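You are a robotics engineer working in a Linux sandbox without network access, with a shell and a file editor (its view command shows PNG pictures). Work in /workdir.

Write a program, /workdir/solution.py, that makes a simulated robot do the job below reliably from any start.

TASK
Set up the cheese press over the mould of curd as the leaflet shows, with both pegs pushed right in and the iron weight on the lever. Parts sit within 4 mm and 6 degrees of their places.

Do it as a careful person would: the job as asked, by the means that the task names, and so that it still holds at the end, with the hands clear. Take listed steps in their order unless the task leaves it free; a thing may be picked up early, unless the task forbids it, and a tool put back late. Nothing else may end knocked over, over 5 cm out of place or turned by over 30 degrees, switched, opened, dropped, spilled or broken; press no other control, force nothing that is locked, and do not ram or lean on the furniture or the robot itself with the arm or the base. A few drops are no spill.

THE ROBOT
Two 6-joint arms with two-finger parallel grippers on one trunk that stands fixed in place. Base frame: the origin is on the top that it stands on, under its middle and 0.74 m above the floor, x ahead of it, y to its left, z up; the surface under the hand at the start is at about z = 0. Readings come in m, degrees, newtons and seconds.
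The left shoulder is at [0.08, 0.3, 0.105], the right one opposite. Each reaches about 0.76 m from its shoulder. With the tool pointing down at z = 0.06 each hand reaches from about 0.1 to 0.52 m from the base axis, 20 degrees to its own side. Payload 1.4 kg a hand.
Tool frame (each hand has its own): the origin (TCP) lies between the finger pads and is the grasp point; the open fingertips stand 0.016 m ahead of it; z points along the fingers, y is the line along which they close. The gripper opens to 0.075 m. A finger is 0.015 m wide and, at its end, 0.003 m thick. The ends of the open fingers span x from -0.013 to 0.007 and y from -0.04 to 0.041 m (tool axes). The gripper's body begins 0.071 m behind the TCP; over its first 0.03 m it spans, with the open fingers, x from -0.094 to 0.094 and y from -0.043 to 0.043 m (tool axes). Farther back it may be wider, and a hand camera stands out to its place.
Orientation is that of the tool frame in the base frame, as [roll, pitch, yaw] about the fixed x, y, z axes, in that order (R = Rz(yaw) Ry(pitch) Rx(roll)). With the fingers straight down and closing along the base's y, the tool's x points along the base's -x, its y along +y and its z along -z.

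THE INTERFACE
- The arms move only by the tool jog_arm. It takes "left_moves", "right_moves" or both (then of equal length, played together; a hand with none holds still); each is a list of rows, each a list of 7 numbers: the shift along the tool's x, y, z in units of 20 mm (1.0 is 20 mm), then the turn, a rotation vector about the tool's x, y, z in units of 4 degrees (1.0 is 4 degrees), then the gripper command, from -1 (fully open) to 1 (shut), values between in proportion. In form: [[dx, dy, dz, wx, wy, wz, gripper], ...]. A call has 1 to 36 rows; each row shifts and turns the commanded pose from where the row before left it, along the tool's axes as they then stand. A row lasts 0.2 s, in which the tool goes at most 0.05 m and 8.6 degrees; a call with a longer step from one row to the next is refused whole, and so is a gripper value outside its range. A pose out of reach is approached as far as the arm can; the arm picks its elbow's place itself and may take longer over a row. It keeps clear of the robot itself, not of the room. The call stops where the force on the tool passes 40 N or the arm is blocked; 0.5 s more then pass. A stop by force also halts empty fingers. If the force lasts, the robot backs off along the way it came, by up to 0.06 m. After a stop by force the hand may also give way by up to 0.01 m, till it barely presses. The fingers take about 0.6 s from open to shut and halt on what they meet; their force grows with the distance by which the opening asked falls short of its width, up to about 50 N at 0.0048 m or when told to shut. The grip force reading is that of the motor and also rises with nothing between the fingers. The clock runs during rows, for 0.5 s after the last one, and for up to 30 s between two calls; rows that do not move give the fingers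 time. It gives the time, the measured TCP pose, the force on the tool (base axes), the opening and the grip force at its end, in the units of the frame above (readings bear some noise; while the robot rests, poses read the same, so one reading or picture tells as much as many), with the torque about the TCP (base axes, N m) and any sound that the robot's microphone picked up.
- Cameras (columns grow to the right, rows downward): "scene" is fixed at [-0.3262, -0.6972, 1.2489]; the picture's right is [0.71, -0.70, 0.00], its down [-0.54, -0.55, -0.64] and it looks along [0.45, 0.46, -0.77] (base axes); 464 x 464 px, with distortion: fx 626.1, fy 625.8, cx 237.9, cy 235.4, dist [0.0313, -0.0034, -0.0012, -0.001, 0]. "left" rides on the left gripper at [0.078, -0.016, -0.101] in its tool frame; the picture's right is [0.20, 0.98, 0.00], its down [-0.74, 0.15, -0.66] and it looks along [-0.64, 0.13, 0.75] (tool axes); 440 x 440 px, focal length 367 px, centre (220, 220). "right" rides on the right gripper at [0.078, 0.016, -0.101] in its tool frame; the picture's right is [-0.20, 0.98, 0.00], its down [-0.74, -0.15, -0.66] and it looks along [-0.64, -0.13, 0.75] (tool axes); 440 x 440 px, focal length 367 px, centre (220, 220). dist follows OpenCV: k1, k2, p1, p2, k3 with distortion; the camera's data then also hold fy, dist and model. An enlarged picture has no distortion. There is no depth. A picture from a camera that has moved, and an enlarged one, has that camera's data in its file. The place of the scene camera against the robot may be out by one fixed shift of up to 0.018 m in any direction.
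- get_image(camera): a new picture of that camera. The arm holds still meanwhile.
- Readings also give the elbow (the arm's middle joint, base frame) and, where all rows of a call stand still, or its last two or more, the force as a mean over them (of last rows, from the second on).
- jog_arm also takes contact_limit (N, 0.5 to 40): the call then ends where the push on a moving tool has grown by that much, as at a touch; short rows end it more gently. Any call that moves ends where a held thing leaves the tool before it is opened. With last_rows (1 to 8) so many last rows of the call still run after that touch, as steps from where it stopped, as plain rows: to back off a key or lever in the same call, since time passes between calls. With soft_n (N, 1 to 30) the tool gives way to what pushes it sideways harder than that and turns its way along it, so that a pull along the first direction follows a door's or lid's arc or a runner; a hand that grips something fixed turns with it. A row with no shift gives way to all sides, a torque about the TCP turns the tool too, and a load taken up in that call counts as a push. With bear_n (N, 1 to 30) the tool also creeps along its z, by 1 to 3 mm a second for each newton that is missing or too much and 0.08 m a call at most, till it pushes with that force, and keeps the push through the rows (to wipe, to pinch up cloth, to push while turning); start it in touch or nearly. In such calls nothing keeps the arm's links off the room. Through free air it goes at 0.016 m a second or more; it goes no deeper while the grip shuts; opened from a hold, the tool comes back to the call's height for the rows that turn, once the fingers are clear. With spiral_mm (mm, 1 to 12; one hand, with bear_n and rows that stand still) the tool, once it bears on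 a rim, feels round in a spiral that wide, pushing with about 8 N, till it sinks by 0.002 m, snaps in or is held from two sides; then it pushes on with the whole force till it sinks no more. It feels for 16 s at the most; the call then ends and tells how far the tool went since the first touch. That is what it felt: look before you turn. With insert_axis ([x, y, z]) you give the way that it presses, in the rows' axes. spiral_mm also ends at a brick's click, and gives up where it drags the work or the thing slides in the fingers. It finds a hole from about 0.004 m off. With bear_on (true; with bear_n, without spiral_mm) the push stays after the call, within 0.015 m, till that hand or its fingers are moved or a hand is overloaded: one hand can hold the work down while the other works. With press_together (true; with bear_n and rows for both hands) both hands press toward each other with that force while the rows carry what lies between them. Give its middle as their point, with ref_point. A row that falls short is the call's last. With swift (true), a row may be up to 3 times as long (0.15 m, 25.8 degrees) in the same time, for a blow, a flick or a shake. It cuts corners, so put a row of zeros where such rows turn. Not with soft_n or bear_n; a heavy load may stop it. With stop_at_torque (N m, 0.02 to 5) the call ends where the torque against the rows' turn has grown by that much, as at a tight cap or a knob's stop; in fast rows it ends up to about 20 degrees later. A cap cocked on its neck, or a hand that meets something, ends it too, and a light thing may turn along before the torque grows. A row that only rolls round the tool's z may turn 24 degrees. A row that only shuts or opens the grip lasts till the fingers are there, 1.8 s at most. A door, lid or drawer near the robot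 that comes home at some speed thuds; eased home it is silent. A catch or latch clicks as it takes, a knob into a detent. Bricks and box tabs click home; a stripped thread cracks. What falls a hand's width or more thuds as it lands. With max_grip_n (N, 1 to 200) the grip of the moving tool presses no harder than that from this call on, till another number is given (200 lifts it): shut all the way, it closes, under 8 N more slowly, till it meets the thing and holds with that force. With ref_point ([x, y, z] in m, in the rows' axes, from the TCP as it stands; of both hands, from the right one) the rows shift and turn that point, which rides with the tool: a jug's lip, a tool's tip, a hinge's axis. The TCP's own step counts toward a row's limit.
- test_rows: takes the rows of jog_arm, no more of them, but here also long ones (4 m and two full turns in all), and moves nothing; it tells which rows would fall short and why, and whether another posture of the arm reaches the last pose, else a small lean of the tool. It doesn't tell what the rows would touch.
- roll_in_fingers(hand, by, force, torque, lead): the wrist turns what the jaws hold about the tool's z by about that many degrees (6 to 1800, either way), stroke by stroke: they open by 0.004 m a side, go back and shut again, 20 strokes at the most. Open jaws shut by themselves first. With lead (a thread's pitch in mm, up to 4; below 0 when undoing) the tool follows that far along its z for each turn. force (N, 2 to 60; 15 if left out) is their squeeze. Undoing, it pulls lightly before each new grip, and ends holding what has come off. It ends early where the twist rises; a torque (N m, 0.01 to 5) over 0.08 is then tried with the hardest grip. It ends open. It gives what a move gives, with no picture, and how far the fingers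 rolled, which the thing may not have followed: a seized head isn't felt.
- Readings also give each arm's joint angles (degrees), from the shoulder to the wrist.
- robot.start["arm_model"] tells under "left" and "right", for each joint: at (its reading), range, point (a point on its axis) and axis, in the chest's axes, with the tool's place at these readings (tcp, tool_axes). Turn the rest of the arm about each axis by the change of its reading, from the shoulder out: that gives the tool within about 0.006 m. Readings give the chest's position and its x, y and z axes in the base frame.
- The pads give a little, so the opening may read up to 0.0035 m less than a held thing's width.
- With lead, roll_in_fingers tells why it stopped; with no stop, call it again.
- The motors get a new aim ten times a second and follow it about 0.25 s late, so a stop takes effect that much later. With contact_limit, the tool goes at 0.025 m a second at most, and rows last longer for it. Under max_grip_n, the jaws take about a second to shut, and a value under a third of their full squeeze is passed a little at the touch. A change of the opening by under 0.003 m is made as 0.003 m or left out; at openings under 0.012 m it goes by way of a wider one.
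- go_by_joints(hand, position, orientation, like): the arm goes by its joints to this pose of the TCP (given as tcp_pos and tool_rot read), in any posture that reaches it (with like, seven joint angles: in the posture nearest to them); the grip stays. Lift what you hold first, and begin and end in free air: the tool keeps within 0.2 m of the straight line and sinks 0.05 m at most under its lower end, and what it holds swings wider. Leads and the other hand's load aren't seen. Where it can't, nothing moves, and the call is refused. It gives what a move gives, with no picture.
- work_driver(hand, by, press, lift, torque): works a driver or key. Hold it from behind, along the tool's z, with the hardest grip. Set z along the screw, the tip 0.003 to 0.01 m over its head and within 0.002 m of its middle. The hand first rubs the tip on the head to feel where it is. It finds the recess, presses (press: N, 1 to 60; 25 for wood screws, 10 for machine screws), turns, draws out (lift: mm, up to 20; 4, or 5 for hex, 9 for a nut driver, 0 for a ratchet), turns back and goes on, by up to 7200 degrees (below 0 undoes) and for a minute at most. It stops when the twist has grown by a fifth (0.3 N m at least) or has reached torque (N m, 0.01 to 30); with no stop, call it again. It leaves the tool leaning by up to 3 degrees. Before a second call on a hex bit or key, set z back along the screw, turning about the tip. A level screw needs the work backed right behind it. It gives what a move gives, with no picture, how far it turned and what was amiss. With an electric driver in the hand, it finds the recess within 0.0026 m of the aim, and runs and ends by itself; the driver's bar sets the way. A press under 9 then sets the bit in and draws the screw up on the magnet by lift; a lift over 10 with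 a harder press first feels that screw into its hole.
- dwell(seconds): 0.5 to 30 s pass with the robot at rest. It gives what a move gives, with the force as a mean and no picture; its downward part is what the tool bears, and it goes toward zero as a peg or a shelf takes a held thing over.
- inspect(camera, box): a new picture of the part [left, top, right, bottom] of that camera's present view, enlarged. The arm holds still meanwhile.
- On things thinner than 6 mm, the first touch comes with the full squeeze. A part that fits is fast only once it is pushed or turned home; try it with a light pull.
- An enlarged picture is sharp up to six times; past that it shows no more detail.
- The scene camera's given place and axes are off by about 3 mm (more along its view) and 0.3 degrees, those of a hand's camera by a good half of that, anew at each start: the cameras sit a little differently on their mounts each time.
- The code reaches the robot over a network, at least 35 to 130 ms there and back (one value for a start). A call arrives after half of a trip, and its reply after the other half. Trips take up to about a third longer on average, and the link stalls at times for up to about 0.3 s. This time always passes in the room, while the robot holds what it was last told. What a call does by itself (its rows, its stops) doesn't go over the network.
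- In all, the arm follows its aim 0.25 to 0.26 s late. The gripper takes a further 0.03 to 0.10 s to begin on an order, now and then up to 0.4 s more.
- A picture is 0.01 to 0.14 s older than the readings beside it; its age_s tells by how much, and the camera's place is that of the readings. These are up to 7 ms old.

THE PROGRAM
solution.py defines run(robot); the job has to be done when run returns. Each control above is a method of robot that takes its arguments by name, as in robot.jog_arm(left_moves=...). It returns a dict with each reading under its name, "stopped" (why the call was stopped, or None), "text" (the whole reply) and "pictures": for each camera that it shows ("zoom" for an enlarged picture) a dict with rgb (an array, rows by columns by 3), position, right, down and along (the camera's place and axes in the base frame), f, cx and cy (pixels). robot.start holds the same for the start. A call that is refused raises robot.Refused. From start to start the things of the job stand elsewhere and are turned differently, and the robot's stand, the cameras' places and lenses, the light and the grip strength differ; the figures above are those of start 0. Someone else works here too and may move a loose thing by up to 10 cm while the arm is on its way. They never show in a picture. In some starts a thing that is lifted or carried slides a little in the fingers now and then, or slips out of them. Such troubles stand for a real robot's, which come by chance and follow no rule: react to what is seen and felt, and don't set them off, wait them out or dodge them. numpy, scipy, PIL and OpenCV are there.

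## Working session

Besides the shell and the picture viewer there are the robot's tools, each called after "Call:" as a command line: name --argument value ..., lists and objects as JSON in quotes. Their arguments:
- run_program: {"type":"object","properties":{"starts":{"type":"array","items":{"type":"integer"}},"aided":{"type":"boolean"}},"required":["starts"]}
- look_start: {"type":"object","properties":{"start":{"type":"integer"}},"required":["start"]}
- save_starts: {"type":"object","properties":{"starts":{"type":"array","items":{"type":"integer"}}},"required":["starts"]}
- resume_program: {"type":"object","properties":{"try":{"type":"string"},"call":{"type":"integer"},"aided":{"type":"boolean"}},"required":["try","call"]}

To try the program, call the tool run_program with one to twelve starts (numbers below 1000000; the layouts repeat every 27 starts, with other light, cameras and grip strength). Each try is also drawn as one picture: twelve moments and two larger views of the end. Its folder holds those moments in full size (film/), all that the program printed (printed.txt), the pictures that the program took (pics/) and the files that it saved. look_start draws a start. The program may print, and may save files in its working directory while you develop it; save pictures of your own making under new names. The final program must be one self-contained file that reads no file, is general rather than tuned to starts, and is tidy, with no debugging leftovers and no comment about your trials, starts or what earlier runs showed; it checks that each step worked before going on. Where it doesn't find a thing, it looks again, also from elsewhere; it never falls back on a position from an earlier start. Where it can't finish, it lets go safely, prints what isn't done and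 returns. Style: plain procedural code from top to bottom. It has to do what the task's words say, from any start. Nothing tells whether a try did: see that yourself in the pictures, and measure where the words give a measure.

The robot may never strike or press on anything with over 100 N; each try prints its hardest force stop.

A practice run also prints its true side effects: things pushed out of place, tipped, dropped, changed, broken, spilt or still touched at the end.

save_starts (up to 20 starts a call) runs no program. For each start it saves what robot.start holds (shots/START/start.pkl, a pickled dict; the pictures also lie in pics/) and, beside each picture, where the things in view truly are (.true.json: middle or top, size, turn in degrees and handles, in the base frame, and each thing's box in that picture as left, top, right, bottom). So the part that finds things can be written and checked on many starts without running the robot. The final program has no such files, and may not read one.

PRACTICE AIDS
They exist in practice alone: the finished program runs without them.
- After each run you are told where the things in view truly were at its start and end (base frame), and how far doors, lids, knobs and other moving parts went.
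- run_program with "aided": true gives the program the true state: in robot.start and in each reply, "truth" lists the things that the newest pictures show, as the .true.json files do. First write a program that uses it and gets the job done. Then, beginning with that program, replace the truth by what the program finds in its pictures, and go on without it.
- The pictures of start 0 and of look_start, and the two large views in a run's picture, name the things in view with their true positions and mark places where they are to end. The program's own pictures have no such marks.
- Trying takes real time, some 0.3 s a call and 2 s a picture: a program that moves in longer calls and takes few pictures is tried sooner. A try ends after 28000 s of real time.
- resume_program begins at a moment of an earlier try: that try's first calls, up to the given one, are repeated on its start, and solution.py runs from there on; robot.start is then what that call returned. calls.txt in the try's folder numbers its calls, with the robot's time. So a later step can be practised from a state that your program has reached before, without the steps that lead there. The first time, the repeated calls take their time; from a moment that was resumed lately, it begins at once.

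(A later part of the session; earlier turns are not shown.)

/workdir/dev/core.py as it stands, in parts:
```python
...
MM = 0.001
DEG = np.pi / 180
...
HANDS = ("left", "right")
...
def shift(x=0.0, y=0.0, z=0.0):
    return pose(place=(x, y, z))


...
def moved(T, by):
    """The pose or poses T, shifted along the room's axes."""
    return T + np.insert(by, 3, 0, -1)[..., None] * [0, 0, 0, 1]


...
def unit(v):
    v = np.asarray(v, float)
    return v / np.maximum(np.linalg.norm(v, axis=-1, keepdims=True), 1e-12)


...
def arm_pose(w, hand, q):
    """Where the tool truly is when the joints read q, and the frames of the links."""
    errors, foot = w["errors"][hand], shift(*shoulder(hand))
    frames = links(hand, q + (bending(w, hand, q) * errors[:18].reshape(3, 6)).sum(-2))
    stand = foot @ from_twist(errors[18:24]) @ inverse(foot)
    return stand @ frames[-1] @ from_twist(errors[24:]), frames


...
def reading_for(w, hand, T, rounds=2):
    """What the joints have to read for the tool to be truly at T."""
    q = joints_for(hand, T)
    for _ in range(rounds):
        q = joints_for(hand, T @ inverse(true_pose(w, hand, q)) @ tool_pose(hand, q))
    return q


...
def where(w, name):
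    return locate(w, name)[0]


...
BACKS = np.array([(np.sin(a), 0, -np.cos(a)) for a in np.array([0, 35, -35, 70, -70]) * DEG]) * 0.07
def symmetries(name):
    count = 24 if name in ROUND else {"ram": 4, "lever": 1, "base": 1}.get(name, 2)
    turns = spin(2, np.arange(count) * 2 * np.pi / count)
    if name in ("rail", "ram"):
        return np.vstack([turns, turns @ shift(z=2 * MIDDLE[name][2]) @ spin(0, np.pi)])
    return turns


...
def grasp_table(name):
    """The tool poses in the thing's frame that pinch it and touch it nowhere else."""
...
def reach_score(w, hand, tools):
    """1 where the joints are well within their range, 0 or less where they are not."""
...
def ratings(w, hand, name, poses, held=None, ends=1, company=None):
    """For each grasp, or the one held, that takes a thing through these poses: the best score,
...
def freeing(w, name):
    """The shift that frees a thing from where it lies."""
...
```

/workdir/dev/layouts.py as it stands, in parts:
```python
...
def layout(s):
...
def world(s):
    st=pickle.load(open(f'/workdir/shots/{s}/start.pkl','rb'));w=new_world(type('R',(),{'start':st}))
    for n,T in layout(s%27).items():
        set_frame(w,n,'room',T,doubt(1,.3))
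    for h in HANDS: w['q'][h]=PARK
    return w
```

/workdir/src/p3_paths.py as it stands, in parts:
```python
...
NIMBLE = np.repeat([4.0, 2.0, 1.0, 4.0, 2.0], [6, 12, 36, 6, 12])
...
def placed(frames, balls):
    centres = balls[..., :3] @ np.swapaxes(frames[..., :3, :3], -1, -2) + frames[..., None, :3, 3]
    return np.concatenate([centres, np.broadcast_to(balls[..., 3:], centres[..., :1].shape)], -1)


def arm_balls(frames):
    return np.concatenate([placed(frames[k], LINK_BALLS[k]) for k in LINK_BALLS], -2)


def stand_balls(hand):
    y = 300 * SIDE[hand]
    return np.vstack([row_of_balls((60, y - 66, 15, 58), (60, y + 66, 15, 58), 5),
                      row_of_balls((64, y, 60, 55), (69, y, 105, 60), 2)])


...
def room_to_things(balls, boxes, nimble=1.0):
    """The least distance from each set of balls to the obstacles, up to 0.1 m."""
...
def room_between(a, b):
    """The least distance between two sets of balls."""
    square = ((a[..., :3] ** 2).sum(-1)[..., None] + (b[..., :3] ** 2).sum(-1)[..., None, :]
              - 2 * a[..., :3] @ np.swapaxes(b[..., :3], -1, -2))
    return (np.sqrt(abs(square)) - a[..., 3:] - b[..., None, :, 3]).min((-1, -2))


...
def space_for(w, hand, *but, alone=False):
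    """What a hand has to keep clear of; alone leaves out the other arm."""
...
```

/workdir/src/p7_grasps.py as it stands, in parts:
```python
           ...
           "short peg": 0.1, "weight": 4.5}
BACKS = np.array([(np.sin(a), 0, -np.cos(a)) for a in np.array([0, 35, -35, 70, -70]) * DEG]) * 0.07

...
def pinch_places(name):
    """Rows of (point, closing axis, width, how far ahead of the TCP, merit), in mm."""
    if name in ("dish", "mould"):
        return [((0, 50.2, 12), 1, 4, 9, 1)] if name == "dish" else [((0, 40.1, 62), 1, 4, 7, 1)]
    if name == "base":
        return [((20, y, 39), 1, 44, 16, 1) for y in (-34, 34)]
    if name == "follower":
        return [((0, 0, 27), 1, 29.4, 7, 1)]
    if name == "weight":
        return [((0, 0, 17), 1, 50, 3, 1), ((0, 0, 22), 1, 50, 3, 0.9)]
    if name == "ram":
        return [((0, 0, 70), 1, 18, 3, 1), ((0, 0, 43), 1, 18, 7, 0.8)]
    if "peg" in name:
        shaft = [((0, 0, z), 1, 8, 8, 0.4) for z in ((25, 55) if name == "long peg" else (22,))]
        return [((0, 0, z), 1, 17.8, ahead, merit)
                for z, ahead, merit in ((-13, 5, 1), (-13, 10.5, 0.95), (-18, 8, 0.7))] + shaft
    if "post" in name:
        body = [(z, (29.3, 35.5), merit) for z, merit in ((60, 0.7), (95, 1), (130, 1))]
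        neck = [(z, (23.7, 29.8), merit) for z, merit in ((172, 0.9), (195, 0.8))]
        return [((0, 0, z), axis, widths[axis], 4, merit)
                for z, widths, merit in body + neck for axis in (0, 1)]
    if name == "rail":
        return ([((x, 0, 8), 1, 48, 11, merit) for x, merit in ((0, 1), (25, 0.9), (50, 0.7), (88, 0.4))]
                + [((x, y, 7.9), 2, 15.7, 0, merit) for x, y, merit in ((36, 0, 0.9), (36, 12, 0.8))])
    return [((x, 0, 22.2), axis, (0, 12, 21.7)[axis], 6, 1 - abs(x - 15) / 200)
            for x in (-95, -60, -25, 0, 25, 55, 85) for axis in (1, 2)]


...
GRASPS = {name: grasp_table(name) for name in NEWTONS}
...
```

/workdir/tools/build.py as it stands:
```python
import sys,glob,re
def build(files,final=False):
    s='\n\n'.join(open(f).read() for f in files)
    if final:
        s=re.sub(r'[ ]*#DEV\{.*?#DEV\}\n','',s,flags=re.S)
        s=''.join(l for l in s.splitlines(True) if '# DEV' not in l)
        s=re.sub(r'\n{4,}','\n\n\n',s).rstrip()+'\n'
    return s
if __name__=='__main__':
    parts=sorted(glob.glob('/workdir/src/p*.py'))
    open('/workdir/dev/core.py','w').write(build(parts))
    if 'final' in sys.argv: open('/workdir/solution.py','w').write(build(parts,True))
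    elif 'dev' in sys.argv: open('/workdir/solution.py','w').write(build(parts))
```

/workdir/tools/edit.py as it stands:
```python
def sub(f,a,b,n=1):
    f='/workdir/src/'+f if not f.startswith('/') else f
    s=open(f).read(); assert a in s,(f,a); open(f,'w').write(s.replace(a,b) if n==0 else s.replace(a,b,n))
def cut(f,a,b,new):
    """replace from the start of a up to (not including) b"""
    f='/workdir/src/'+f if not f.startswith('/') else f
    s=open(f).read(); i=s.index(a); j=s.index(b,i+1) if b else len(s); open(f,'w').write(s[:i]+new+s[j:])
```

```bash
cd /workdir; cat src/p3_paths.py src/p6_motion.py src/pz_dev.py
```

```text
# ---------------------------------------------------------------- keeping clear

def row_of_balls(a, b, count):
    return np.linspace(a, b, count) * MM


FINGER_BALLS = np.array([(0, 1.5, 12, 4), (2, 3, 2, 5), (-9, 3, 1, 5), (1, 4, -10, 6),
                         (-12, 4, -11, 7), (-23, 4, -13, 6), (-1, 6, -24, 8), (-18, 6, -25, 9),
                         (-36, 6, -27, 8), (-4, 10, -42, 12), (-28, 10, -42, 12),
                         (-52, 10, -44, 12), (-4, 11, -60, 13), (-30, 11, -60, 13),
                         (-58, 11, -58, 13), (-82, 11, -58, 14)]) * MM
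LINK_BALLS = {1: row_of_balls((0, 0, 40, 45), (0, 0, 264, 50), 6),
              2: row_of_balls((-55, 0, 10, 45), (-60, 0, 245, 42), 7),
              3: np.array([(-40, 0, 35, 42), (-62, 0, 74, 40), (0, 0, 45, 38)]) * MM}
TRUNK_BALLS = np.vstack([row_of_balls((0, 0, 30, 60), (-150, 0, 520, 40), 9),
                         row_of_balls((-150, 0, 580, 40), (-100, 0, 800, 80), 4)])
WALL, TALLEST = 0.73, 0.25
LEVERS = np.array([0.5, 0.5, 0.4, 0.3, 0.25, 0.15])


def hand_balls(hand, opening):
    """Balls (x, y, z, radius) that fill the gripper, in the tool's frame; fingers first."""
    finger = FINGER_BALLS + [0, opening / 2, 0, 0]
    body = [(x, y, -70, 15) for x in (-80, -56, -32, -8) for y in (-30, 0, 30)]
    camera = [(85, -17 * SIDE[hand], -109, 20), (-84, 0, -92, 16)]
    return np.vstack([np.stack([finger, finger * [1, -1, 1, 1]], 1).reshape(-1, 4),
                      np.array(body + camera) * MM,
                      row_of_balls((-44, 0, -95, 32), (-44, 0, -170, 34), 4),
                      row_of_balls((0, -6 * SIDE[hand], -112, 10),
                                   (60, -14 * SIDE[hand], -112, 10), 4)])


def closing_balls(hand, opening, width):
    """The open gripper, and the ends of its fingers when they have closed."""
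    return np.vstack([hand_balls(hand, opening), hand_balls(hand, width)[:18]])


# The nearer to the fingertips, the less room a ball of the hand needs at a grasp.
NIMBLE = np.repeat([4.0, 2.0, 1.0, 4.0, 2.0], [6, 12, 36, 6, 12])


def part_balls(name):
    balls = []
    for solid in SHAPES[name]:
        half = solid["half"]
        radius = np.clip(half.min(), 0.004, 0.018 if solid["round"] else 0.012)
        grid = np.array(list(itertools.product(*[
            np.linspace(-h, h, int(np.ceil(h / radius / 0.9)) + 1)
            for h in np.maximum(half - radius, 0)])))
        if solid["round"] and half[0] > radius:
            reach = np.maximum(np.hypot(grid[:, 0], grid[:, 1]), half[0] - radius)
            grid[:, :2] *= ((half[0] - radius) / reach)[:, None]
        balls.append(np.c_[grid + solid["middle"], np.full(len(grid), radius)])
    return np.vstack(balls)


def placed(frames, balls):
    centres = balls[..., :3] @ np.swapaxes(frames[..., :3, :3], -1, -2) + frames[..., None, :3, 3]
    return np.concatenate([centres, np.broadcast_to(balls[..., 3:], centres[..., :1].shape)], -1)


def arm_balls(frames):
    return np.concatenate([placed(frames[k], LINK_BALLS[k]) for k in LINK_BALLS], -2)


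def stand_balls(hand):
    y = 300 * SIDE[hand]
    return np.vstack([row_of_balls((60, y - 66, 15, 58), (60, y + 66, 15, 58), 5),
                      row_of_balls((64, y, 60, 55), (69, y, 105, 60), 2)])


def obstacles(things):
    """Boxes and upright cylinders round the solids of the (name, pose) pairs."""
    solids = [(solid, T) for name, T in things for solid in OUTLINES[name]]
    frames = [inverse(T @ solid["frame"])[:3] for solid, T in solids]
    return frames, [solid["half"] for solid, _ in solids], [solid["round"] for solid, _ in solids]


def room_to_things(balls, boxes, nimble=1.0):
    """The least distance from each set of balls to the obstacles, up to 0.1 m."""
    least = np.full(len(balls), 0.1)
    low = (balls[..., :3] - balls[..., 3:]).min(1)
    high = (balls[..., :3] + balls[..., 3:]).max(1)
    for frame, half, is_round in zip(*boxes):
        middle, extent = -frame[:, :3].T @ frame[:, 3], abs(frame[:, :3].T) @ half
        apart = np.maximum(low - middle - extent, middle - extent - high).max(1)
        near = apart < np.minimum(least, 0.06)
        if near.any():
            p = abs(balls[near, :, :3] @ frame[:, :3].T + frame[:, 3])
            if is_round:
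                p[..., 0], p[..., 1] = np.hypot(p[..., 0], p[..., 1]), 0
            p = np.maximum(p - half, 0)
            distance = np.sqrt(np.einsum("ijk,ijk->ij", p, p)) - balls[near, :, 3]
            least[near] = np.minimum(least[near], (distance * nimble).min(1))
    return least


def room_between(a, b):
    """The least distance between two sets of balls."""
    square = ((a[..., :3] ** 2).sum(-1)[..., None] + (b[..., :3] ** 2).sum(-1)[..., None, :]
              - 2 * a[..., :3] @ np.swapaxes(b[..., :3], -1, -2))
    return (np.sqrt(abs(square)) - a[..., 3:] - b[..., None, :, 3]).min((-1, -2))


def body_balls(w, hand, q):
    """The balls of an arm, its hand and what it holds."""
    T, frames = arm_pose(w, hand, q)
    return np.concatenate([arm_balls(frames), placed(T, laden_balls(w, hand))], -2)


def laden_balls(w, hand):
    balls, name = hand_balls(hand, w["opening"][hand]), w["held"][hand]
    if name and w["frames"][name][0] == hand:
        return np.vstack([balls, placed(w["frames"][name][1], part_balls(name))])
    return balls


def space_for(w, hand, *but, alone=False):
    """What a hand has to keep clear of; alone leaves out the other arm."""
    other = OTHER[hand]
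    robot = [TRUNK_BALLS, stand_balls(other)]
    if not alone:
        robot.append(body_balls(w, other, w["q"][other]))
    return {"w": w, "hand": hand, "balls": laden_balls(w, hand), "robot": np.vstack(robot),
            "boxes": obstacles(things(w, w["held"][hand], *but)), "nimble": 1.0}


def room(space, q):
    """The free distance round the arm, its hand and its load, for many postures."""
    w, hand = space["w"], space["hand"]
    T, frames = arm_pose(w, hand, np.nan_to_num(q))
    arm, tool = arm_balls(frames), placed(T @ w["frames"][hand][1], space["balls"])
    robot = np.minimum.reduce([room_between(tool, space["robot"]) - 0.005,
                               room_between(arm[:, 2:], space["robot"]) - 0.005,
                               room_between(tool, stand_balls(hand)),
                               room_between(tool, arm[:, :9])])
    floor = ((tool[..., 2] - tool[..., 3]) * space["nimble"]).min(1)
    wall = WALL - (tool[..., 0] + tool[..., 3]).max(1)
    floor = np.minimum(floor, (arm[:, 6:, 2] - arm[:, 6:, 3]).min(1)) - w["floor"]
    return np.minimum.reduce([room_to_things(tool, space["boxes"], space["nimble"]), robot, floor,
                              wall, room_to_things(arm, space["boxes"]) - 0.005])


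def fine_steps(a, b, step):
    count = int(np.linalg.norm((b - a) * LEVERS) / step) + 2
    return np.linspace(a, b, count)


def find_path(space, start, goal, wanted, upright=None):
    """A list of postures from start to goal that keeps clear, or None."""
    hand, rng = space["hand"], space["w"]["rng"]
    ends = np.array([start, goal])
    at_ends = room(space, ends)

    def passable(a, b):
        q = fine_steps(a, b, 0.018)
        away = np.linalg.norm((q[:, None] - ends) * LEVERS, axis=2)
        need = np.minimum(wanted, (at_ends - 0.002 + 0.2 * away).min(1))
        T = tool_pose(hand, q)
        good = abs(np.nan_to_num(joints_for(hand, T), nan=9) - q).max(1) < 0.01
        if upright is not None:
            good &= (T[:, :3, :3] @ upright)[:, 2] > np.cos(20 * DEG)
        return good.all() and (room(space, q) >= need).all()

    def sample(attempt):
        if attempt % 4 == 3 and upright is None:
            return rng.uniform(LOW, HIGH) * [0.7, 0.8, 1, 1, 1, 1]
        tree = trees[rng.integers(2)]
        q = tree[rng.integers(len(tree))][0]
        toward = ends[rng.integers(2)] - q
        q = q + rng.uniform() ** 2 * toward + rng.normal(0, 0.25 * rng.uniform(), 6)
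        T = moved(tool_pose(hand, q), rng.uniform(0, 0.15) * UP)
        if upright is not None:
            T[:3, :3] = Rotation.from_rotvec(np.cross(T[:3, :3] @ upright, UP)).as_matrix() @ T[:3, :3]
        higher = joints_for(hand, T)
        return q if np.isnan(higher).any() else higher

    path = [start, goal] if passable(start, goal) else None
    trees = [[(start, None)], [(goal, None)]]
    for attempt in range(0 if path else 400):
        q = np.clip(sample(attempt), LOW + 0.06, HIGH - 0.06)
        if room(space, q[None])[0] < wanted / 2:
            continue
        joined = []
        for tree in trees:
            nodes = np.array([node for node, _ in tree])
            for k in np.argsort(np.linalg.norm((nodes - q) * LEVERS, axis=1))[:2]:
                if passable(nodes[k], q):
                    tree.append((q, tree[k]))
                    joined.append(tree[-1])
                    break
        if len(joined) == 2:
            halves = [[], []]
            for half, node in zip(halves, joined):
                while node:
                    half.append(node[0])
                    node = node[1]
            path = halves[0][::-1] + halves[1][1:]
            break
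    for _ in range(12 if path and len(path) > 2 else 0):
        i, j = sorted(rng.choice(len(path), 2, replace=False))
        if j > i + 1 and passable(path[i], path[j]):
            path = path[:i + 1] + path[j:]
    return path
# ---------------------------------------------------------------- moving
#
# The joints are springs with friction: the aim sent to them differs from the posture
# wanted by the sag under the load and by the friction's band.

def aim_for(w, hand, q):
    return q - load_torques(w, hand, links(hand, q)) / STIFFNESS + w["bias"][hand]


def rows_for(w, hand, aims, split=True):
    """The rows of jog_arm that lead through these aims."""
    grip = 1.0 if w["held"][hand] else float(1 - 2 * w["opening"][hand] / OPEN)
    rows, last = [], w["aim"][hand]
    for aim in np.clip(aims, LOW - DEG, HIGH + DEG):
        far, turn = gap(tool_pose(hand, last), tool_pose(hand, aim))
        count = int(max(far / 0.042, turn / (7.5 * DEG)) * split) + 1
        T = tool_pose(hand, np.linspace(last, aim, count + 1))
        for step in inverse(T[:-1]) @ T[1:]:
            rows.append((to_twist(step) / np.repeat([0.02, 4 * DEG], 3)).tolist() + [grip])
        last = aim
    return rows, last


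def send(w, hand, aims):
    """Plays the aims, one a row; False if the robot stopped on the way."""
    rows, last = rows_for(w, hand, aims)
    for k in range(0, len(rows), 36):
        reply = take_in(w, w["robot"].jog_arm(**{hand + "_moves": rows[k:k + 36]}))
        if reply["stopped"]:
            note(w, "STOPPED", reply["stopped"])  # DEV
            lose_aim(w, hand)
            return False
    w["aim"][hand] = last
    return True


def lose_aim(w, hand):
    """After a stop the robot aims at where it is."""
    w["bias"][hand] = np.zeros(6)
    w["aim"][hand] = aim_for(w, hand, w["q"][hand])


def eased(length, speed):
    t = np.linspace(0, 1, int(length / speed / 0.2) + 3)[1:]
    return t * t * (3 - 2 * t)


def travel(w, hand, goal):
    """Takes the arm through free air to a posture; False if there is no way."""
    name = w["held"][hand]
    upright = w["frames"][name][1][:3, 2] if name in UPRIGHT else None
    if np.isnan(goal).any() or room(space_for(w, hand), goal[None])[0] < 0:
        note(w, "GOAL not free", hand, goal / DEG)  # DEV
        return False
    for wanted in (0.035, 0.022, 0.022, 0.012):
        path = find_path(space_for(w, hand), w["q"][hand], goal, wanted, upright)
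        note(w, "path", hand, wanted, path and len(path))  # DEV
        if path is None:
            continue
        speed = (0.14 if w["held"][hand] else 0.22) * (1 if wanted > 0.03 else 0.6)
        q = np.vstack([a + eased(np.linalg.norm((b - a) * LEVERS), speed)[:, None] * (b - a)
                       for a, b in zip(path, path[1:])])
        aims = aim_for(w, hand, q)
        trial = rows_for(w, hand, aims[::-(len(aims) // 36 + 1)][::-1], split=False)[0]
        if would_fall_short(w, hand, trial):
            continue
        if not send(w, hand, aims + FRICTION * np.tanh((goal - path[-2]) / DEG)):
            return False
        miss = goal - w["q"][hand]
        note(w, "arrived", hand, miss / DEG)  # DEV
        if np.linalg.norm(miss * LEVERS) < 0.03:
            w["bias"][hand] = w["bias"][hand] + 0.5 * miss
            return True
        lose_aim(w, hand)
    return False


def would_fall_short(w, hand, rows):
    try:
        reply = w["robot"].test_rows(**{hand + "_moves": rows})
    except w["robot"].Refused:
        return False
    if hand + " hand would fall short" in reply:  # DEV
        note(w, "SHORT", reply["text"])  # DEV
    return hand + " hand would fall short" in reply


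def glide(w, hand, T, speed=0.04):
    """Moves the tool straight to T; the friction is met as each joint sets off."""
    start = where(w, hand)
    far, turn = gap(start, T)
    shares = eased(max(far, 0.2 * turn), speed)
    q = reading_for(w, hand, np.array([between(start, T, s) for s in shares]))
    if np.isnan(q).any() or abs(np.diff(q, axis=0, prepend=w["q"][hand][None])).max() > 0.3:
        note(w, "GLIDE out of reach")  # DEV
        return False
    lag = w["aim"][hand] - aim_for(w, hand, w["q"][hand])
    low, high = np.minimum(lag, -FRICTION), np.maximum(lag, FRICTION)
    aims = []
    for posture, step in zip(q, np.diff(q, axis=0, prepend=w["q"][hand][None])):
        lag = np.clip(lag + 3 * step, low, high)
        aims.append(aim_for(w, hand, posture) + lag)
    return send(w, hand, aims)


def push_on(w, hand):
    """The force that the arm's springs put on the tool, beyond what it carries."""
    q = w["q"][hand]
    arms = np.array([torques(hand, links(hand, q), (0, 0, 0), way) for way in np.eye(3)]).T
    band = FRICTION * STIFFNESS
    return np.linalg.lstsq(arms / band[:, None], (w["aim"][hand] - aim_for(w, hand, q)) / FRICTION, rcond=None)[0]


def nudge(w, hand, T, enough=0.0008, tries=3):
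    """Adds what is missing to the aim till the tool is at T, or is held back."""
    for _ in range(tries):
        far, turn = gap(where(w, hand), T)
        miss = reading_for(w, hand, T) - w["q"][hand]
        if max(far, 0.12 * turn) < enough or not abs(miss).max() < 0.2:
            break
        if np.linalg.norm(push_on(w, hand)) > 8 + 0.5 * w["load"][hand][0]:
            break
        send(w, hand, [w["aim"][hand] + miss])


def relax(w, hand):
    """Takes all push off the arm where it stands."""
    send(w, hand, np.linspace(w["aim"][hand], aim_for(w, hand, w["q"][hand]), 4)[1:])


def work_fingers(w, hand, rows=4):
    return send(w, hand, [w["aim"][hand]] * rows)


def park(w, hand):
    return abs(w["q"][hand] - PARK).max() < 0.05 or travel(w, hand, PARK)


def rise(w, hand):
    """Lifts a hand straight up from among the things, tilting it no more than its wrist needs."""
    start = tool_pose(hand, w["q"][hand])
    axis = unit(np.cross(start[:3, 3] - shoulder(hand), UP))
    T = np.tile(start, (70, 1, 1))
    T[:, :3, :3] = Rotation.from_rotvec(np.outer(np.arange(len(T)) * DEG, axis)).as_matrix() @ start[:3, :3]
    way = []
    for height in eased(0.25, 0.07) * max(TALLEST + 0.08 - start[2, 3], 0):
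        q = joints_for(hand, moved(T, height * UP))
        way += list(q[joint_room(q) > DEG][:1])
    return bool(way) and send(w, hand, way)


def around(point, reach):
    return point + reach * np.vstack([np.eye(3), -np.eye(3)])


def doubt_after(w, hand, q, names, points, spread):
    """How unsure the offset between the named things would be after a look from this posture."""
    w = dict(w, q={**w["q"], hand: q})
    square, T = window(w, hand, names[-1], points), where(w, CAMERAS[hand])
    if square is None:
        return spread
    noise = np.zeros((3, 3))
    for name in names:
        marks = marks_due(w, hand, square, name)
        across = marks["normal"] @ T[:3, :2].T * (np.sqrt(marks["length"]) / marks["X"][:, 2])[:, None]
        noise += np.linalg.inv(across.T @ across * 2000 + np.eye(3) * 1e4) + np.eye(3) * 0.0002 ** 2
    return spread - spread @ np.linalg.solve(spread + noise, spread)


def go_to_any(w, hand, postures):
    return any(travel(w, hand, reading_for(w, hand, tool_pose(hand, q))) for q in postures[:3])


def overlook(w, hand, point):
    """Takes an empty hand's camera high over a point of the table."""
    q = w["rng"].uniform(LOW + 6 * DEG, HIGH - 6 * DEG, (60000, 6))
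    q[:, :3] = w["rng"].uniform((-90, -60, 50), (120, 25, 140), (len(q), 3)) * DEG
    cameras = tool_pose(hand, q) @ w["frames"][CAMERAS[hand]][1]
    sight, ray = point - cameras[:, :3, 3], cameras[:, :3, :3] @ unit((0, -0.15, 1))
    costs = (np.linalg.norm(unit(sight) - ray, axis=1) + 0.8 * ray[:, 2]
             + 2 * abs(np.linalg.norm(sight, axis=1) - 0.55))
    q = q[np.argsort(costs)[:300]]
    q = q[abs(reading_for(w, hand, tool_pose(hand, q)) - q).max(1) < 0.2]
    return go_to_any(w, hand, q[room(space_for(w, hand), q) > 0.04])


def watch(w, hand, names, points, spread, keep_off=np.zeros((0, 4))):
    """Takes an empty hand's camera to where it best tells these points of the last named thing."""
    rng, space = w["rng"], space_for(w, hand)
    space["robot"] = np.vstack([space["robot"], keep_off])
    ahead = (0.18 + rng.exponential(0.08, (12000, 1))) * rng.normal((0, -0.2, 1), (0.13, 0.07, 0), (12000, 3))
    T = tool_pose(hand, rng.uniform(LOW, HIGH, (len(ahead), 6)))
    T[:, :3, 3] = (apply(where(w, names[-1]), points.mean(0))
                   - np.einsum("nij,nj->ni", T[:, :3, :3], apply(w["frames"][CAMERAS[hand]][1], ahead)))
    q = joints_for(hand, T)
    q = q[(joint_room(q) > 8 * DEG) & (T[:, 2, 3] > 0.05)][:700]
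    q = q[room(space, q) > 0.035][:40] if len(q) else q
    costs = [np.sqrt(np.trace(doubt_after(w, hand, posture, names, points, spread)))
             * (1 + 0.2 * np.linalg.norm((posture - w["q"][hand]) * LEVERS)) for posture in q]
    note(w, "watch", hand, names, len(q), np.sqrt(np.trace(spread)) / MM, np.sort(costs)[:3] / MM)  # DEV
    return go_to_any(w, hand, q[np.argsort(costs)])
#DEV{
import sys, time, pickle, os
sys.path.insert(0, "/workdir/dev")
np.set_printoptions(precision=1, suppress=True, linewidth=170)


def note(w, *words):
    if "log" in w:
        print("%6.1f %5.0f" % (w.get("reply", {}).get("clock", 0), time.process_time()),
              *[round(x, 2) if isinstance(x, float) else x for x in words], file=w["log"], flush=True)


def dev_reply(w, reply):
    if "log" in w:
        for t in reply.get("truth") or []:
            w["truth"][t["name"]] = t


def dev_fit(w, view, name, fit):
    if "log" not in w or fit is None:
        return
    bad = fit["worth"] < GOOD_FIT
    note(w, "   fit%s" % (" BAD" if bad else ""), w["calls"], view["camera"], name, "q%.2f s%.1f n%d" % (fit["quality"], fit["surprise"], fit["length"]), "slid %d" % fit["slid"] if fit["slid"] else "")
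    pickle.dump({"call": w["calls"], "name": name, "camera": view["camera"], "f": view["f"], "centre": view["centre"], "pose": fit["pose"],
                 "quality": fit["quality"], "spread": relative(w, CAMERAS[view["camera"]], name)[2],
                 "w": {k: w[k] for k in ("frames", "q", "width", "errors", "load", "held")}}, w["fits"])
    w["fits"].flush()
    view.setdefault("raw", np.clip(view["rgb"], 0, 255).astype(np.uint8)[..., ::-1])
    img = view.setdefault("drawn", view["raw"].copy())
    uv = pixels(view, apply(fit["pose"] @ inverse(fit["about"]), fit["marks"]["X"]))
    for (u, v), m in zip(uv, fit["match"]):
        if 0 <= u < view["size"] - 1 and 0 <= v < view["size"] - 1:
            img[int(round(v)), int(round(u))] = (0, 255, 0) if m > 0.4 else (255, 0, 255)
    os.makedirs("fits", exist_ok=True)
    cv2.imwrite("fits/%04d.png" % w["calls"], img)


def true_world(w):
    import truth
    P = truth.true_poses(list(w["truth"].values()), fixtures=False)
    return P


def dev_truth(w):
    if not w["truth"]:
        return
    P = true_world(w)
    B, b = inverse(P["base"]), inverse(where(w, "base"))
    note(w, "TRUTH base", P["base"][:3, 3] / MM, w["truth"]["cheese press base"]["yaw"], "believed", where(w, "base")[:3, 3] / MM)
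    import truth
    for t in w["truth"].values():
        n = truth.NAMES.get(t["name"])
        if n in SEATS and w["frames"][n][0] != "room":
            note(w, "TRUTH", n, apply(B, t["centre"]) / MM, t["yaw"], t["tilt"], t["foot_top_z"], "believed", apply(b @ where(w, n), MIDDLE[n]) / MM)


def seek(w, name):
    note(w, "SEEK", name)
    snap(w, "scene")
    set_frame(w, name, "room", true_world(w)[name], doubt((3, 3, 1), (0.3, 0.3, 2)))
    return True


class Counting:
    def __init__(self, w):
        self.w, self.robot = w, w["robot"]

    def __getattr__(self, key):
        if key not in ("start", "Refused"):
            self.w["calls"] += 1
        return getattr(self.robot, key)


def dev_begin(w):
    import truth
    w["robot"], w["fits"] = Counting(w), open("fits.pkl", "wb")
    w["log"], w["truth"], w["calls"] = open("log.txt", "w"), {}, 0
    for t in w["robot"].start.get("truth") or []:
        w["truth"][t["name"]] = t


def dev_place(w):
    import truth
    P = truth.true_poses(list(w["truth"].values()))
    c = P["peg block"][:3, 3] - [-.111, .12, 0]
    P.setdefault("ram", shift(c[0], c[1], .004))
    P.setdefault("long peg", P["peg block"] @ shift(-.03, -.0448, .03) @ spin(0, -np.pi / 2))
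    P.setdefault("short peg", P["peg block"] @ shift(.03, -.0448, .03) @ spin(0, -np.pi / 2))
    for n, T in P.items():
        about = adjoint(pose(T[:3, :3].T))
        set_frame(w, n, "room", T, about @ doubt((3, 3, 0.7), (0.2, 0.2, 2)) @ about.T)


def dev_survey(w):
    out = []

    def tiles(camera, n):
        size = len(w["lens"][camera]["rgb"])
        k = size // n
        pics = []
        for box in [[0, 0, size, size]] + [[i * k, j * k, i * k + k, j * k + k] for j in range(n) for i in range(n)]:
            reply = w["robot"].inspect(camera=camera, box=box)
            dev_reply(w, reply)
            pics.append((box, reply["pictures"]["zoom"]))
        out.append({"camera": camera, "q": dict(w["q"]), "width": dict(w["width"]), "pics": pics})

    tiles("scene", 4)
    for hand in HANDS:
        for x, y in ((0.38, 0.1), (0.38, 0.5)):
            if overlook(w, hand, np.array([x, y * SIDE[hand], 0.05])):
                tiles(hand, 2)
        park(w, hand)
    pickle.dump((w["robot"].start, list(w["truth"].values()), out), open("survey.pkl", "wb"))
    dev_place(w)


def dev_end(w):
    snap(w, "scene")
    dev_truth(w)
#DEV}
```

```bash
cd /workdir; cat /tmp/r3.py; echo ------; cat /tmp/r4.py; echo ------; cat /tmp/c2.py; echo -----; cat dev/layouts.py; echo ----; cat dev/truth.py
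```

```text
import sys;sys.path.insert(0,'/workdir/dev')
from layouts import *
for s,x,y,a in ((11,.257,-.036,155),(6,.329,-.155,-106),(3,.265,.116,12),(4,.284,.037,-78)):
    w=world(s);set_frame(w,'base','room',shift(x,y,0)@spin(2,a*DEG),doubt(1,.3));o=[];t=time.time()
    for n in SEATS:
        r=plan_step(w,n)
        if r is None: o.append(n[:5]+':NONE')
        else: o.append('%s:%s%s%s%s %.2f'%(n[:3],'(d)' if r['drawn'] else '',r['hand'][0].upper(),'' if r['station'] is None else ('~' if r['in air'] else '_')+r['next']['hand'][0].upper(),'+' if r['left'] else '',r['value']/(2 if r['station'] is None else 1)))
        set_frame(w,n,'room',seat_of(w,n),doubt(1,.3))
    print(s,' '.join(o),'%.0fs'%(time.time()-t),flush=True)
------
import sys;sys.path.insert(0,'/workdir/dev')
from layouts import *
w=world(4);set_frame(w,'base','room',shift(.284,.037,0)@spin(2,-78*DEG),doubt(1,.3))
for n in list(SEATS)[:5]: set_frame(w,n,'room',seat_of(w,n),doubt(1,.3))
n='long peg';T=where(w,n);u=unit(freeing(w,n));L=np.linalg.norm(freeing(w,n))
for a,b in ((0,.025),(.025,.05),(0,.05),(.05,.07),(.07,L),(.05,L)):
    g=sliding_grasps(w,n,moved(T,a*u),moved(T,b*u))[:1];print(a,round(b,3),[(round(x['value'],2),x['hand'],(GRASPS[n]['G'][x['row']][:3,3]/MM).round()) for x in g])
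for left in (0,.05): print(left,[round(ratings(w,h,n,way_into(w,n,left))['score'].max(),2) for h in HANDS])
print(plan_slide(w,n,before_seat(w,n,.05),seat_of(w,n))['value'],[ (lambda r:r and round(r['value'],2))(plan_step(w,n)) for _ in range(4)])
------
import sys;sys.path.insert(0,'/workdir/dev')
from layouts import *
names=sys.argv[1].split(',') if sys.argv[1]!='all' else list(SEATS)
for s in map(int,sys.argv[2:]):
    w=world(s);o=[];t=time.time()
    for n in SEATS:
        if n in names:
            r=plan_step(w,n)
            if r is None: o.append(n[:5]+':NONE')
            else:
                o.append('%s:%s%s%s%s %.1f'%(n[:3],'('+r['draw']['hand'][0]+')' if r['draw'] else '',r['hand'][0].upper(),'' if r['station'] is None else ('~' if r['in air'] else '_')+r['next']['hand'][0].upper(),'+' if r['left'] else '',r['value']/(2 if r['station'] is None else 1)))
        set_frame(w,n,'room',seat_of(w,n),doubt(1,.3))
    print(s,' '.join(o),'%.0fs'%(time.time()-t),flush=True)
-----
import sys;sys.path.insert(0,'/workdir/dev')
from truth import *
import pickle,time,json,glob
np.set_printoptions(precision=1,suppress=True,linewidth=160)
def layout(s):
    T={}
    for k in (s,s+27):
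      for f in glob.glob(f'/workdir/shots/{k}/pics/*.true.json'):
        j=json.load(open(f))
        for t in (j if isinstance(j,list) else j['things']): T[t['name']]=t
    P=true_poses(list(T.values()))
    if 'peg block' not in P:
        c=P['lever'][:3,3]*[1,1,0]-[.03,.4,0];Z=spin(2,-np.pi/2)
        P.update({'rack':shift(c[0],c[1]+0.07,0)@Z,'peg block':shift(c[0]-.111,c[1]+.12,0)@Z,'cradle':shift(c[0]+.03,c[1]+.4,0)@Z})
    P.setdefault('weight',shift(.33,.4,0))
    c=P['peg block'][:3,3]-[-.111,.12,0]
    P.setdefault('ram',shift(c[0],c[1],.004))
    P.setdefault('long peg',P['peg block']@shift(-.03,-.0448,.03)@spin(0,-np.pi/2))
    P.setdefault('short peg',P['peg block']@shift(.03,-.0448,.03)@spin(0,-np.pi/2))
    return P
def world(s):
    st=pickle.load(open(f'/workdir/shots/{s}/start.pkl','rb'));w=new_world(type('R',(),{'start':st}))
    for n,T in layout(s%27).items():
        set_frame(w,n,'room',T,doubt(1,.3))
    for h in HANDS: w['q'][h]=PARK
    return w
----
from core import *
NAMES={'cheese press base':'base','whey dish':'dish','cheese mould':'mould','round follower':'follower','drilled post':'drilled post','plain post':'plain post','guide rail':'rail','square ram':'ram','press lever':'lever','iron weight':'weight','long peg':'long peg','short peg':'short peg','leaflet':'leaflet'}
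def bbox(n):
    C=np.vstack([s['corners'] for s in SHAPES[n]]);return (C.min(0)+C.max(0))/2
def true_poses(things,fixtures=True):
    P={}
    for t in things:
        n=NAMES.get(t['name'])
        if not n: continue
        R=spin(2,t['yaw']*DEG)
        if 'peg' in n: R=R@spin(0,-t['tilt']*DEG)
        elif t['tilt']>45: R=R@spin(1,t['tilt']*DEG)
        P[n]=shift(*t['centre'])@R@shift(*-bbox(n))
        if t['foot_top_z'][0]==0 and t['tilt']==0: P[n][2,3]=0
    if fixtures:
        c=None
        for t in things:
            if t['name']=='square ram': c=np.array(t['centre'])
        if c is None:
            for t in things:
                if t['name']=='short peg': c=np.array(t['centre'])+[.147,-.09,0]
        if c is not None:
            Z=spin(2,-np.pi/2)
            P['rack']=shift(c[0],c[1]+0.07,0)@Z
            P['peg block']=shift(c[0]-.111,c[1]+.12,0)@Z
            P['cradle']=shift(c[0]+.03,c[1]+.4,0)@Z
    return P
```

```bash
cd /workdir; export OMP_NUM_THREADS=1 OPENBLAS_NUM_THREADS=1; python3 - <<'E'
import sys;sys.path.insert(0,'tools')
from edit import sub
sub('src/p7_grasps.py','((-13, 5, 1), (-13, 10.5, 0.95), (-18, 8, 0.7))','((-13, 3, 1), (-13, 7, 1), (-13, 10.5, 0.95), (-18, 1, 0.7), (-18, 8, 0.7))')
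E
python3 tools/build.py dev; time python3 /tmp/r4.py; python3 - <<'E'
import sys;sys.path.insert(0,'/workdir/dev')
from layouts import *
print({n:len(GRASPS[n]['G']) for n in GRASPS})
P=layout(4)
for n,T in P.items(): print(n,(T[:3,3]/MM).round())
E
```

```text
0 0.025 []
0.025 0.05 [(np.float64(0.45), 'left', array([ 8.,  0., -5.]))]
0 0.05 []
0.05 0.07 [(np.float64(0.39), 'right', array([-10.,   0., -18.]))]
0.07 0.09 [(np.float64(0.47), 'right', array([ -9.,   0., -19.]))]
0.05 0.09 [(np.float64(0.39), 'right', array([-10.,   0., -18.]))]
0 [np.float64(0.71), np.float64(0.68)]
0.05 [np.float64(1.0), np.float64(1.0)]
0.836 [None, None, None, None]
{'base': 12, 'dish': 4, 'mould': 10, 'follower': 15, 'drilled post': 173, 'plain post': 173, 'long peg': 143, 'rail': 239, 'ram': 65, 'lever': 419, 'short peg': 135, 'weight': 72}
base [ 326. -107.    0.]
dish [ 160. -141.    0.]
mould [375. 154.   0.]
follower [269. 394.   0.]
drilled post [ 547. -312.    0.]
plain post [ 554. -440.    0.]
rail [ 312. -552.    0.]
ram [ 408. -500.    4.]
lever [ 438. -100.    7.]
weight [324. 266.   0.]
long peg [ 253. -350.   30.]
short peg [ 254. -410.   31.]
leaflet [583. 212.   0.]
rack [ 408. -430.    0.]
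peg block [ 297. -380.    0.]
cradle [ 438. -100.    0.]Traceback (most recent call last):
  File "<stdin>", line 3, in <module>
  File "/workdir/tools/edit.py", line 3, in sub
    s=open(f).read(); assert a in s,(f,a); open(f,'w').write(s.replace(a,b) if n==0 else s.replace(a,b,n))
      ~~~~^^^
FileNotFoundError: [Errno 2] No such file or directory: '/workdir/src/src/p7_grasps.py'

real	1m51.881s
user	1m33.567s
sys	0m17.762s
```

```bash
cd /workdir; export OMP_NUM_THREADS=1 OPENBLAS_NUM_THREADS=1; cat tools/edit.py; cat > /tmp/r5.py <<'E'
import sys;sys.path.insert(0,'/workdir/dev')
from layouts import *
import core
def places(name,L):
    return [((0,0,z),1,17.8,a,1) for z,a in L]
old=core.pinch_places
ws={s:world(s) for s in range(27)}
hard=[s for s in ws if where(ws[s],'long peg')[0,3]<0.28]
print([(s,(where(ws[s],'long peg')[:2,3]/MM).round().tolist()) for s in ws])
for L in ([(-13,3)],[(-13,0)],[(-13,5)],[(-13,8)],[(-13,10.5)],[(-18,0)],[(-18,3)],[(-18,8)],[(-18,11)]):
    core.pinch_places=lambda n:places(n,L)
    GRASPS['long peg']=grasp_table('long peg');o=[]
    for s in hard:
        w=ws[s];n='long peg';T=where(w,n);u=unit(freeing(w,n))
        o.append(max([0]+[ratings(w,h,n,[T,moved(T,.025*u)],None,2)['score'].max() for h in HANDS]))
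    print(L,len(GRASPS['long peg']['G']),' '.join('%d:%.2f'%x for x in zip(hard,o)),flush=True)
E
time python3 /tmp/r5.py
```

```text
def sub(f,a,b,n=1):
    f='/workdir/src/'+f if not f.startswith('/') else f
    s=open(f).read(); assert a in s,(f,a); open(f,'w').write(s.replace(a,b) if n==0 else s.replace(a,b,n))
def cut(f,a,b,new):
    """replace from the start of a up to (not including) b"""
    f='/workdir/src/'+f if not f.startswith('/') else f
    s=open(f).read(); i=s.index(a); j=s.index(b,i+1) if b else len(s); open(f,'w').write(s[:i]+new+s[j:])
[(0, [304.0, -200.0]), (1, [304.0, -0.0]), (2, [304.0, -500.0]), (3, [302.0, -200.0]), (4, [253.0, -350.0]), (5, [304.0, -350.0]), (6, [304.0, -400.0]), (7, [304.0, -300.0]), (8, [304.0, -500.0]), (9, [304.0, -450.0]), (10, [304.0, -350.0]), (11, [304.0, -400.0]), (12, [302.0, -100.0]), (13, [304.0, -0.0]), (14, [253.0, -500.0]), (15, [304.0, -500.0]), (16, [304.0, -100.0]), (17, [304.0, -100.0]), (18, [304.0, -300.0]), (19, [304.0, -200.0]), (20, [304.0, -300.0]), (21, [304.0, -300.0]), (22, [304.0, -0.0]), (23, [304.0, -500.0]), (24, [304.0, -400.0]), (25, [304.0, -400.0]), (26, [304.0, -400.0])]
[(-13, 3)] 29 4:0.00 14:0.71
[(-13, 0)] 28 4:0.00 14:0.24
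[(-13, 5)] 29 4:0.00 14:0.94
[(-13, 8)] 29 4:0.00 14:1.00
[(-13, 10.5)] 29 4:0.00 14:1.00
[(-18, 0)] 28 4:0.00 14:0.89
[(-18, 3)] 29 4:0.00 14:1.00
[(-18, 8)] 29 4:0.00 14:1.00
[(-18, 11)] 29 4:0.00 14:1.00
real	0m12.123s
user	0m11.871s
sys	0m0.232s
```

```bash
cd /workdir; export OMP_NUM_THREADS=1 OPENBLAS_NUM_THREADS=1; grep "[A-Z][A-Z][A-Z]" runs/019_start31/log.txt | grep -v "TRUTH\|BAD" | grep -A12 "ROUTE long" | head -24 | cut -c1-130; cat > /tmp/r6.py <<'E'
import sys;sys.path.insert(0,'/workdir/dev')
from layouts import *
w=world(4);n='long peg';T=where(w,n);u=unit(freeing(w,n));tab=GRASPS[n]
S=symmetries(n);rows=np.tile(np.arange(len(tab['G'])),len(S))
for h in HANDS:
  for d in (0,.025):
    tools=(moved(T,d*u)@S[:,None]@tab['G']).reshape(-1,4,4)
    r=reach_score(w,h,tools);k=np.flatnonzero(r>0);q=reading_for(w,h,tools[k],1)
    sp=dict(space_for(w,h,n,alone=True),nimble=NIMBLE)
    Tt,fr=arm_pose(w,h,q);arm=arm_balls(fr);tool=placed(Tt,tab[h][rows[k]])
    parts=np.array([room_between(tool,sp['robot'])-.005,room_between(arm[:,2:],sp['robot'])-.005,room_between(tool,stand_balls(h)),room_between(tool,arm[:,:9]),((tool[...,2]-tool[...,3])*NIMBLE).min(1),room_to_things(tool,sp['boxes'],NIMBLE),room_to_things(arm,sp['boxes'])-.005]).T/MM
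    for i in np.argsort(-parts.min(1))[:4]: print(h,d,'%.2f'%r[k[i]],parts[i].round(),tools[k[i],:3,2].round(2).tolist(),(tab['G'][rows[k[i]],:3,3]/MM).round(),(q[i]/DEG).round())
E
time python3 /tmp/r6.py
```

```text
 554.4   142 ROUTE long peg 0.17 0.05 0
 554.4   142 TAKE long peg left [ -4.   -2.3 -13.1] [-0.3 -0.8 -0.5] 0
 600.5   143 BLOCKED False
 604.0   168 ROUTE long peg 0.17 0.05 0
 604.0   168 TAKE long peg left [ -4.   -2.3 -13.1] [-0.3 -0.8 -0.5] 0
 637.6   169 BLOCKED False
 640.9   194 ROUTE long peg 0.17 0.05 0
 640.9   194 TAKE long peg left [ -4.   -2.3 -13.1] [-0.3 -0.8 -0.5] 0
 689.5   221 ROUTE long peg 0.21 0.03 0.05
 689.5   221 TAKE long peg left [-4.7 -2.7 -6.4] [-0.5 -0.7 -0.4] 2
 741.1   231 ROUTE long peg 0.28 0 0.05
 741.1   231 TAKE long peg right [  3.7  -6.4 -17.3] [ 0.2  0.5 -0.8] 0
 783.7   244 ROUTE long peg 1.2 0 0.05
 783.7   244 PUT IN long peg right [ 0.2  0.  -1. ] [ 74.4  45.6  57.8  69.8 101.8  65.2]
 873.8   266 RESULT long peg [ -0.9   0.5 -50.3   0.9   0.5   0.1] False
 873.8   267 FINISH long peg 0.65 1
 873.8   267 TAKE long peg right [ -0.   -2.8 -21.1] [ 0.8  0.2 -0.6] 2
 906.3   268 RESULT long peg [-0.4  0.2  1.5  0.1  0.1 -0. ] True
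 906.3   270 ROUTE rail 0.57 0 0
 906.3   270 TAKE rail right [-1.   0.  19.4] [-0.1  0.2 -1. ] 3
 950.8   273 HAND OVER rail right [402.3 -10.4 313.2]
 980.5   274 TAKE rail left [59.3  0.   1.4] [ 0.6 -0.7 -0.3] 0
1001.8   275 ROUTE rail 2.3 0 0
1001.8   275 PUT IN rail left [ 0.2 -0.9 -0.3] [ -6.1 -24.6 147.7  40.7  18.7 106.6]
left 0 1.00 [ 10.  60. 370. 149.  16.   8.  74.] [-0.0, -0.87, -0.5] [  8.   0. -15.] [ 75.  52.  78.  -9.  77. -98.]
left 0 0.75 [ 23.  89. 413. 142.  28.   7.  95.] [-0.17, -0.7, -0.7] [  7.   0. -14.] [  72.   60.   49.   29.   68. -103.]
left 0 1.00 [  7.  62. 406. 145.  29.  14.  95.] [-0.0, -0.71, -0.71] [  8.   0. -15.] [  76.   58.   55.   23.   80. -100.]
left 0 1.00 [ 15.  65. 370. 149.  17.   6.  72.] [-0.0, -0.87, -0.5] [ 10.   0. -10.] [ 74.  52.  79.  -9.  76. -98.]
left 0.025 0.48 [ 18.  91. 417. 140.  31.  10.  95.] [-0.34, -0.66, -0.66] [ 9.  0. -7.] [  71.   63.   44.   36.   57. -106.]
left 0.025 0.53 [ 12.  89. 416. 140.  27.   9.  95.] [-0.34, -0.66, -0.66] [  6.   0. -12.] [  72.   62.   45.   35.   58. -105.]
left 0.025 0.40 [ 16.  88. 419. 139.  19.   7.  93.] [-0.34, -0.66, -0.66] [ 4.  0. -8.] [  72.   64.   42.   36.   58. -105.]
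left 0.025 1.00 [  3.  75. 406. 144.  33.  24.  95.] [-0.17, -0.7, -0.7] [10.  0. -8.] [  74.   57.   54.   27.   69. -102.]
right 0 0.60 [291. 238.   5.  43.   7.   5.  87.] [0.5, 0.61, -0.61] [ 11.   0. -16.] [-69.   0. 150.  62.  46. 111.]
right 0 0.44 [289. 238.   4.  46.   4.   2.  81.] [0.5, 0.61, -0.61] [  6.   0. -13.] [-67.  -0. 151.  60.  46. 113.]
right 0 1.00 [294. 220.  15.  14.  68.   1.  95.] [0.0, -0.0, -1.0] [ -8.   0. -21.] [-13.  -7. 132.  56.  90. -13.]
right 0 1.00 [296. 221.  20.  18.  70.   1.  95.] [0.0, -0.0, -1.0] [-10.   0. -16.] [-13.  -6. 130.  56.  90. -13.]
right 0.025 1.00 [297. 227.  25.  14.  63.  16.  95.] [-0.17, -0.0, -0.98] [-11.   0. -14.] [-12.  -2. 128.  63.  92. -12.]
right 0.025 1.00 [315. 223.  18.  14.  61.  15.  95.] [0.0, 0.26, -0.97] [-10.   0. -16.] [-26.  -6. 131.  61.  77. -27.]
right 0.025 0.60 [312. 248.  13.  31.  28.  13.  90.] [0.17, 0.7, -0.7] [ 11.   0. -12.] [-63.   4. 139.  74.  62. 111.]
right 0.025 0.52 [308. 247.  11.  31.  23.  12.  84.] [0.17, 0.7, -0.7] [  5.   0. -11.] [-63.   4. 140.  73.  62. 112.]
real	0m9.564s
user	0m9.325s
sys	0m0.192s
```

```bash
cd /workdir; export OMP_NUM_THREADS=1 OPENBLAS_NUM_THREADS=1; python3 - <<'E'
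import sys;sys.path.insert(0,'tools')
from edit import sub
sub('p7_grasps.py','((-13, 5, 1), (-13, 10.5, 0.95), (-18, 8, 0.7))','((-13, 5, 1), (-13, 10.5, 0.95), (-18, 8, 0.7), (-18, 12, 0.6))')
sub('p7_grasps.py','''BACKS = np.array([(np.sin(a), 0, -np.cos(a)) for a in np.array([0, 35, -35, 70, -70]) * DEG]) * 0.07''',
'''BACKS = np.array([(length * np.sin(a * DEG), 0, -length * np.cos(a * DEG)) for a, length in
                  ((0, 0.07), (35, 0.07), (-35, 0.07), (70, 0.07), (-70, 0.07), (0, 0.04), (35, 0.04))])''')
E
python3 tools/build.py dev; sed -i 's/for _ in range(4)\]/for _ in range(1)]/' /tmp/r4.py; time python3 /tmp/r4.py
```

```text
0 0.025 [(np.float64(0.05), 'right', array([-12.,   0., -21.]))]
0.025 0.05 [(np.float64(0.45), 'left', array([ 8.,  0., -5.]))]
0 0.05 []
0.05 0.07 [(np.float64(0.39), 'right', array([-10.,   0., -18.]))]
0.07 0.09 [(np.float64(0.47), 'right', array([ -9.,   0., -19.]))]
0.05 0.09 [(np.float64(0.39), 'right', array([-10.,   0., -18.]))]
0 [np.float64(0.81), np.float64(0.68)]
0.05 [np.float64(1.0), np.float64(1.0)]
0.836 [np.float64(0.05)]
real	0m47.344s
user	0m41.595s
sys	0m5.657s
```

```bash
cd /workdir; export OMP_NUM_THREADS=1 OPENBLAS_NUM_THREADS=1; cat > /tmp/r6.py <<'E'
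import sys;sys.path.insert(0,'/workdir/dev')
from layouts import *
w=world(4);n='long peg';T=where(w,n);u=unit(freeing(w,n));tab=GRASPS[n]
S=symmetries(n);rows=np.tile(np.arange(len(tab['G'])),len(S))
def comp(h,tools,rows):
    q=np.nan_to_num(reading_for(w,h,tools,1))
    sp=dict(space_for(w,h,n,alone=True),nimble=NIMBLE)
    Tt,fr=arm_pose(w,h,q);arm=arm_balls(fr);tool=placed(Tt,tab[h][rows])
    return np.array([room_between(tool,sp['robot'])-.005,room_between(arm[:,2:],sp['robot'])-.005,room_between(tool,stand_balls(h)),room_between(tool,arm[:,:9]),((tool[...,2]-tool[...,3])*NIMBLE).min(1),room_to_things(tool,sp['boxes'],NIMBLE),room_to_things(arm,sp['boxes'])-.005]).T/MM,q
for h in HANDS:
    tools=(T@S[:,None]@tab['G']).reshape(-1,4,4)
    r=np.minimum(reach_score(w,h,tools),reach_score(w,h,moved(tools,.025*u)));k=np.flatnonzero(r>0)
    a,q=comp(h,tools[k],rows[k]);b,_=comp(h,moved(tools[k],.025*u),rows[k]);parts=np.minimum(a,b)
    for i in np.argsort(-parts.min(1))[:5]:
        bk=[min(comp(h,(moved(tools[k[i]],d*u)@shift(*back))[None],rows[k[i]][None])[0].min() for d in (0,.025)) for back in BACKS]
        print(h,'%.2f'%r[k[i]],parts[i].round(),tools[k[i],:3,2].round(2).tolist(),(tab['G'][rows[k[i]],:3,3]/MM).round(),(q[i]/DEG).round(),np.round(bk))
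E
time python3 /tmp/r6.py
```

```text
left 1.00 [  2.  73. 369. 149.  17.  -1.  58.] [-0.17, -0.85, -0.49] [10.  0. -8.] [  71.   53.   75.   -5.   64. -101.] [  1. -14.   3. -16. -38.  -2. -12.]
left 0.14 [ 13.  91. 415. 137.  32.  -1.  94.] [-0.34, -0.66, -0.66] [ 10.   0. -12.] [  69.   66.   37.   40.   56. -108.] [ 33.  15.  24.  95. -15.  13.  -3.]
left 0.06 [ 12.  89. 416. 137.  27.  -1.  91.] [-0.34, -0.66, -0.66] [  6.   0. -12.] [  69.   67.   35.   41.   56. -107.] [ 30.  12.  21.  95. -19.  10. -14.]
left 0.73 [  3.  75. 406. 142.  33.  -2.  95.] [-0.17, -0.7, -0.7] [10.  0. -8.] [  72.   60.   49.   30.   68. -104.] [ 33.  22.  -2. -16. -42.  15.   7.]
left 0.64 [  3.  71. 408. 142.  20.  -2.  94.] [-0.17, -0.7, -0.7] [ 4.  0. -9.] [  72.   62.   47.   30.   68. -104.] [ 30.  18.  -6. -20. -46.  13.  -7.]
right 1.00 [296. 226.  22.  11.  65.   1.  95.] [-0.17, -0.0, -0.98] [-12.   0. -18.] [-11.   3. 124.  63.  92. -11.] [ 25.   7.  43. -16. -16.  19.   4.]
right 1.00 [310. 208.  -1.  13.  47.  -0.  95.] [0.34, 0.47, -0.81] [-10.   0. -24.] [-43.  -8. 136.  56.  55. -39.] [37. 23. 43.  1. 35. 21. 13.]
right 1.00 [286. 212.   1.  -1.  70.   1.  95.] [0.0, -0.0, -1.0] [-10.   0. -16.] [-13.  -6. 130.  56.  90. -13.] [ 18.  -5.  37. -19.  17.  10.  -3.]
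right 1.00 [308. 209.  -2.  13.  43.  -2.  95.] [0.34, 0.47, -0.81] [ -6.   0. -24.] [-42.  -7. 137.  55.  55. -38.] [34. 21. 41. -0. 21. 19. 10.]
right 1.00 [302. 195.  -3.   4.  60.  -2.  95.] [0.17, 0.25, -0.95] [-10.   0. -18.] [-27. -10. 134.  54.  72. -25.] [26. 16. 39. -5. 31. 14.  3.]
real	0m14.338s
user	0m14.004s
sys	0m0.272s
```

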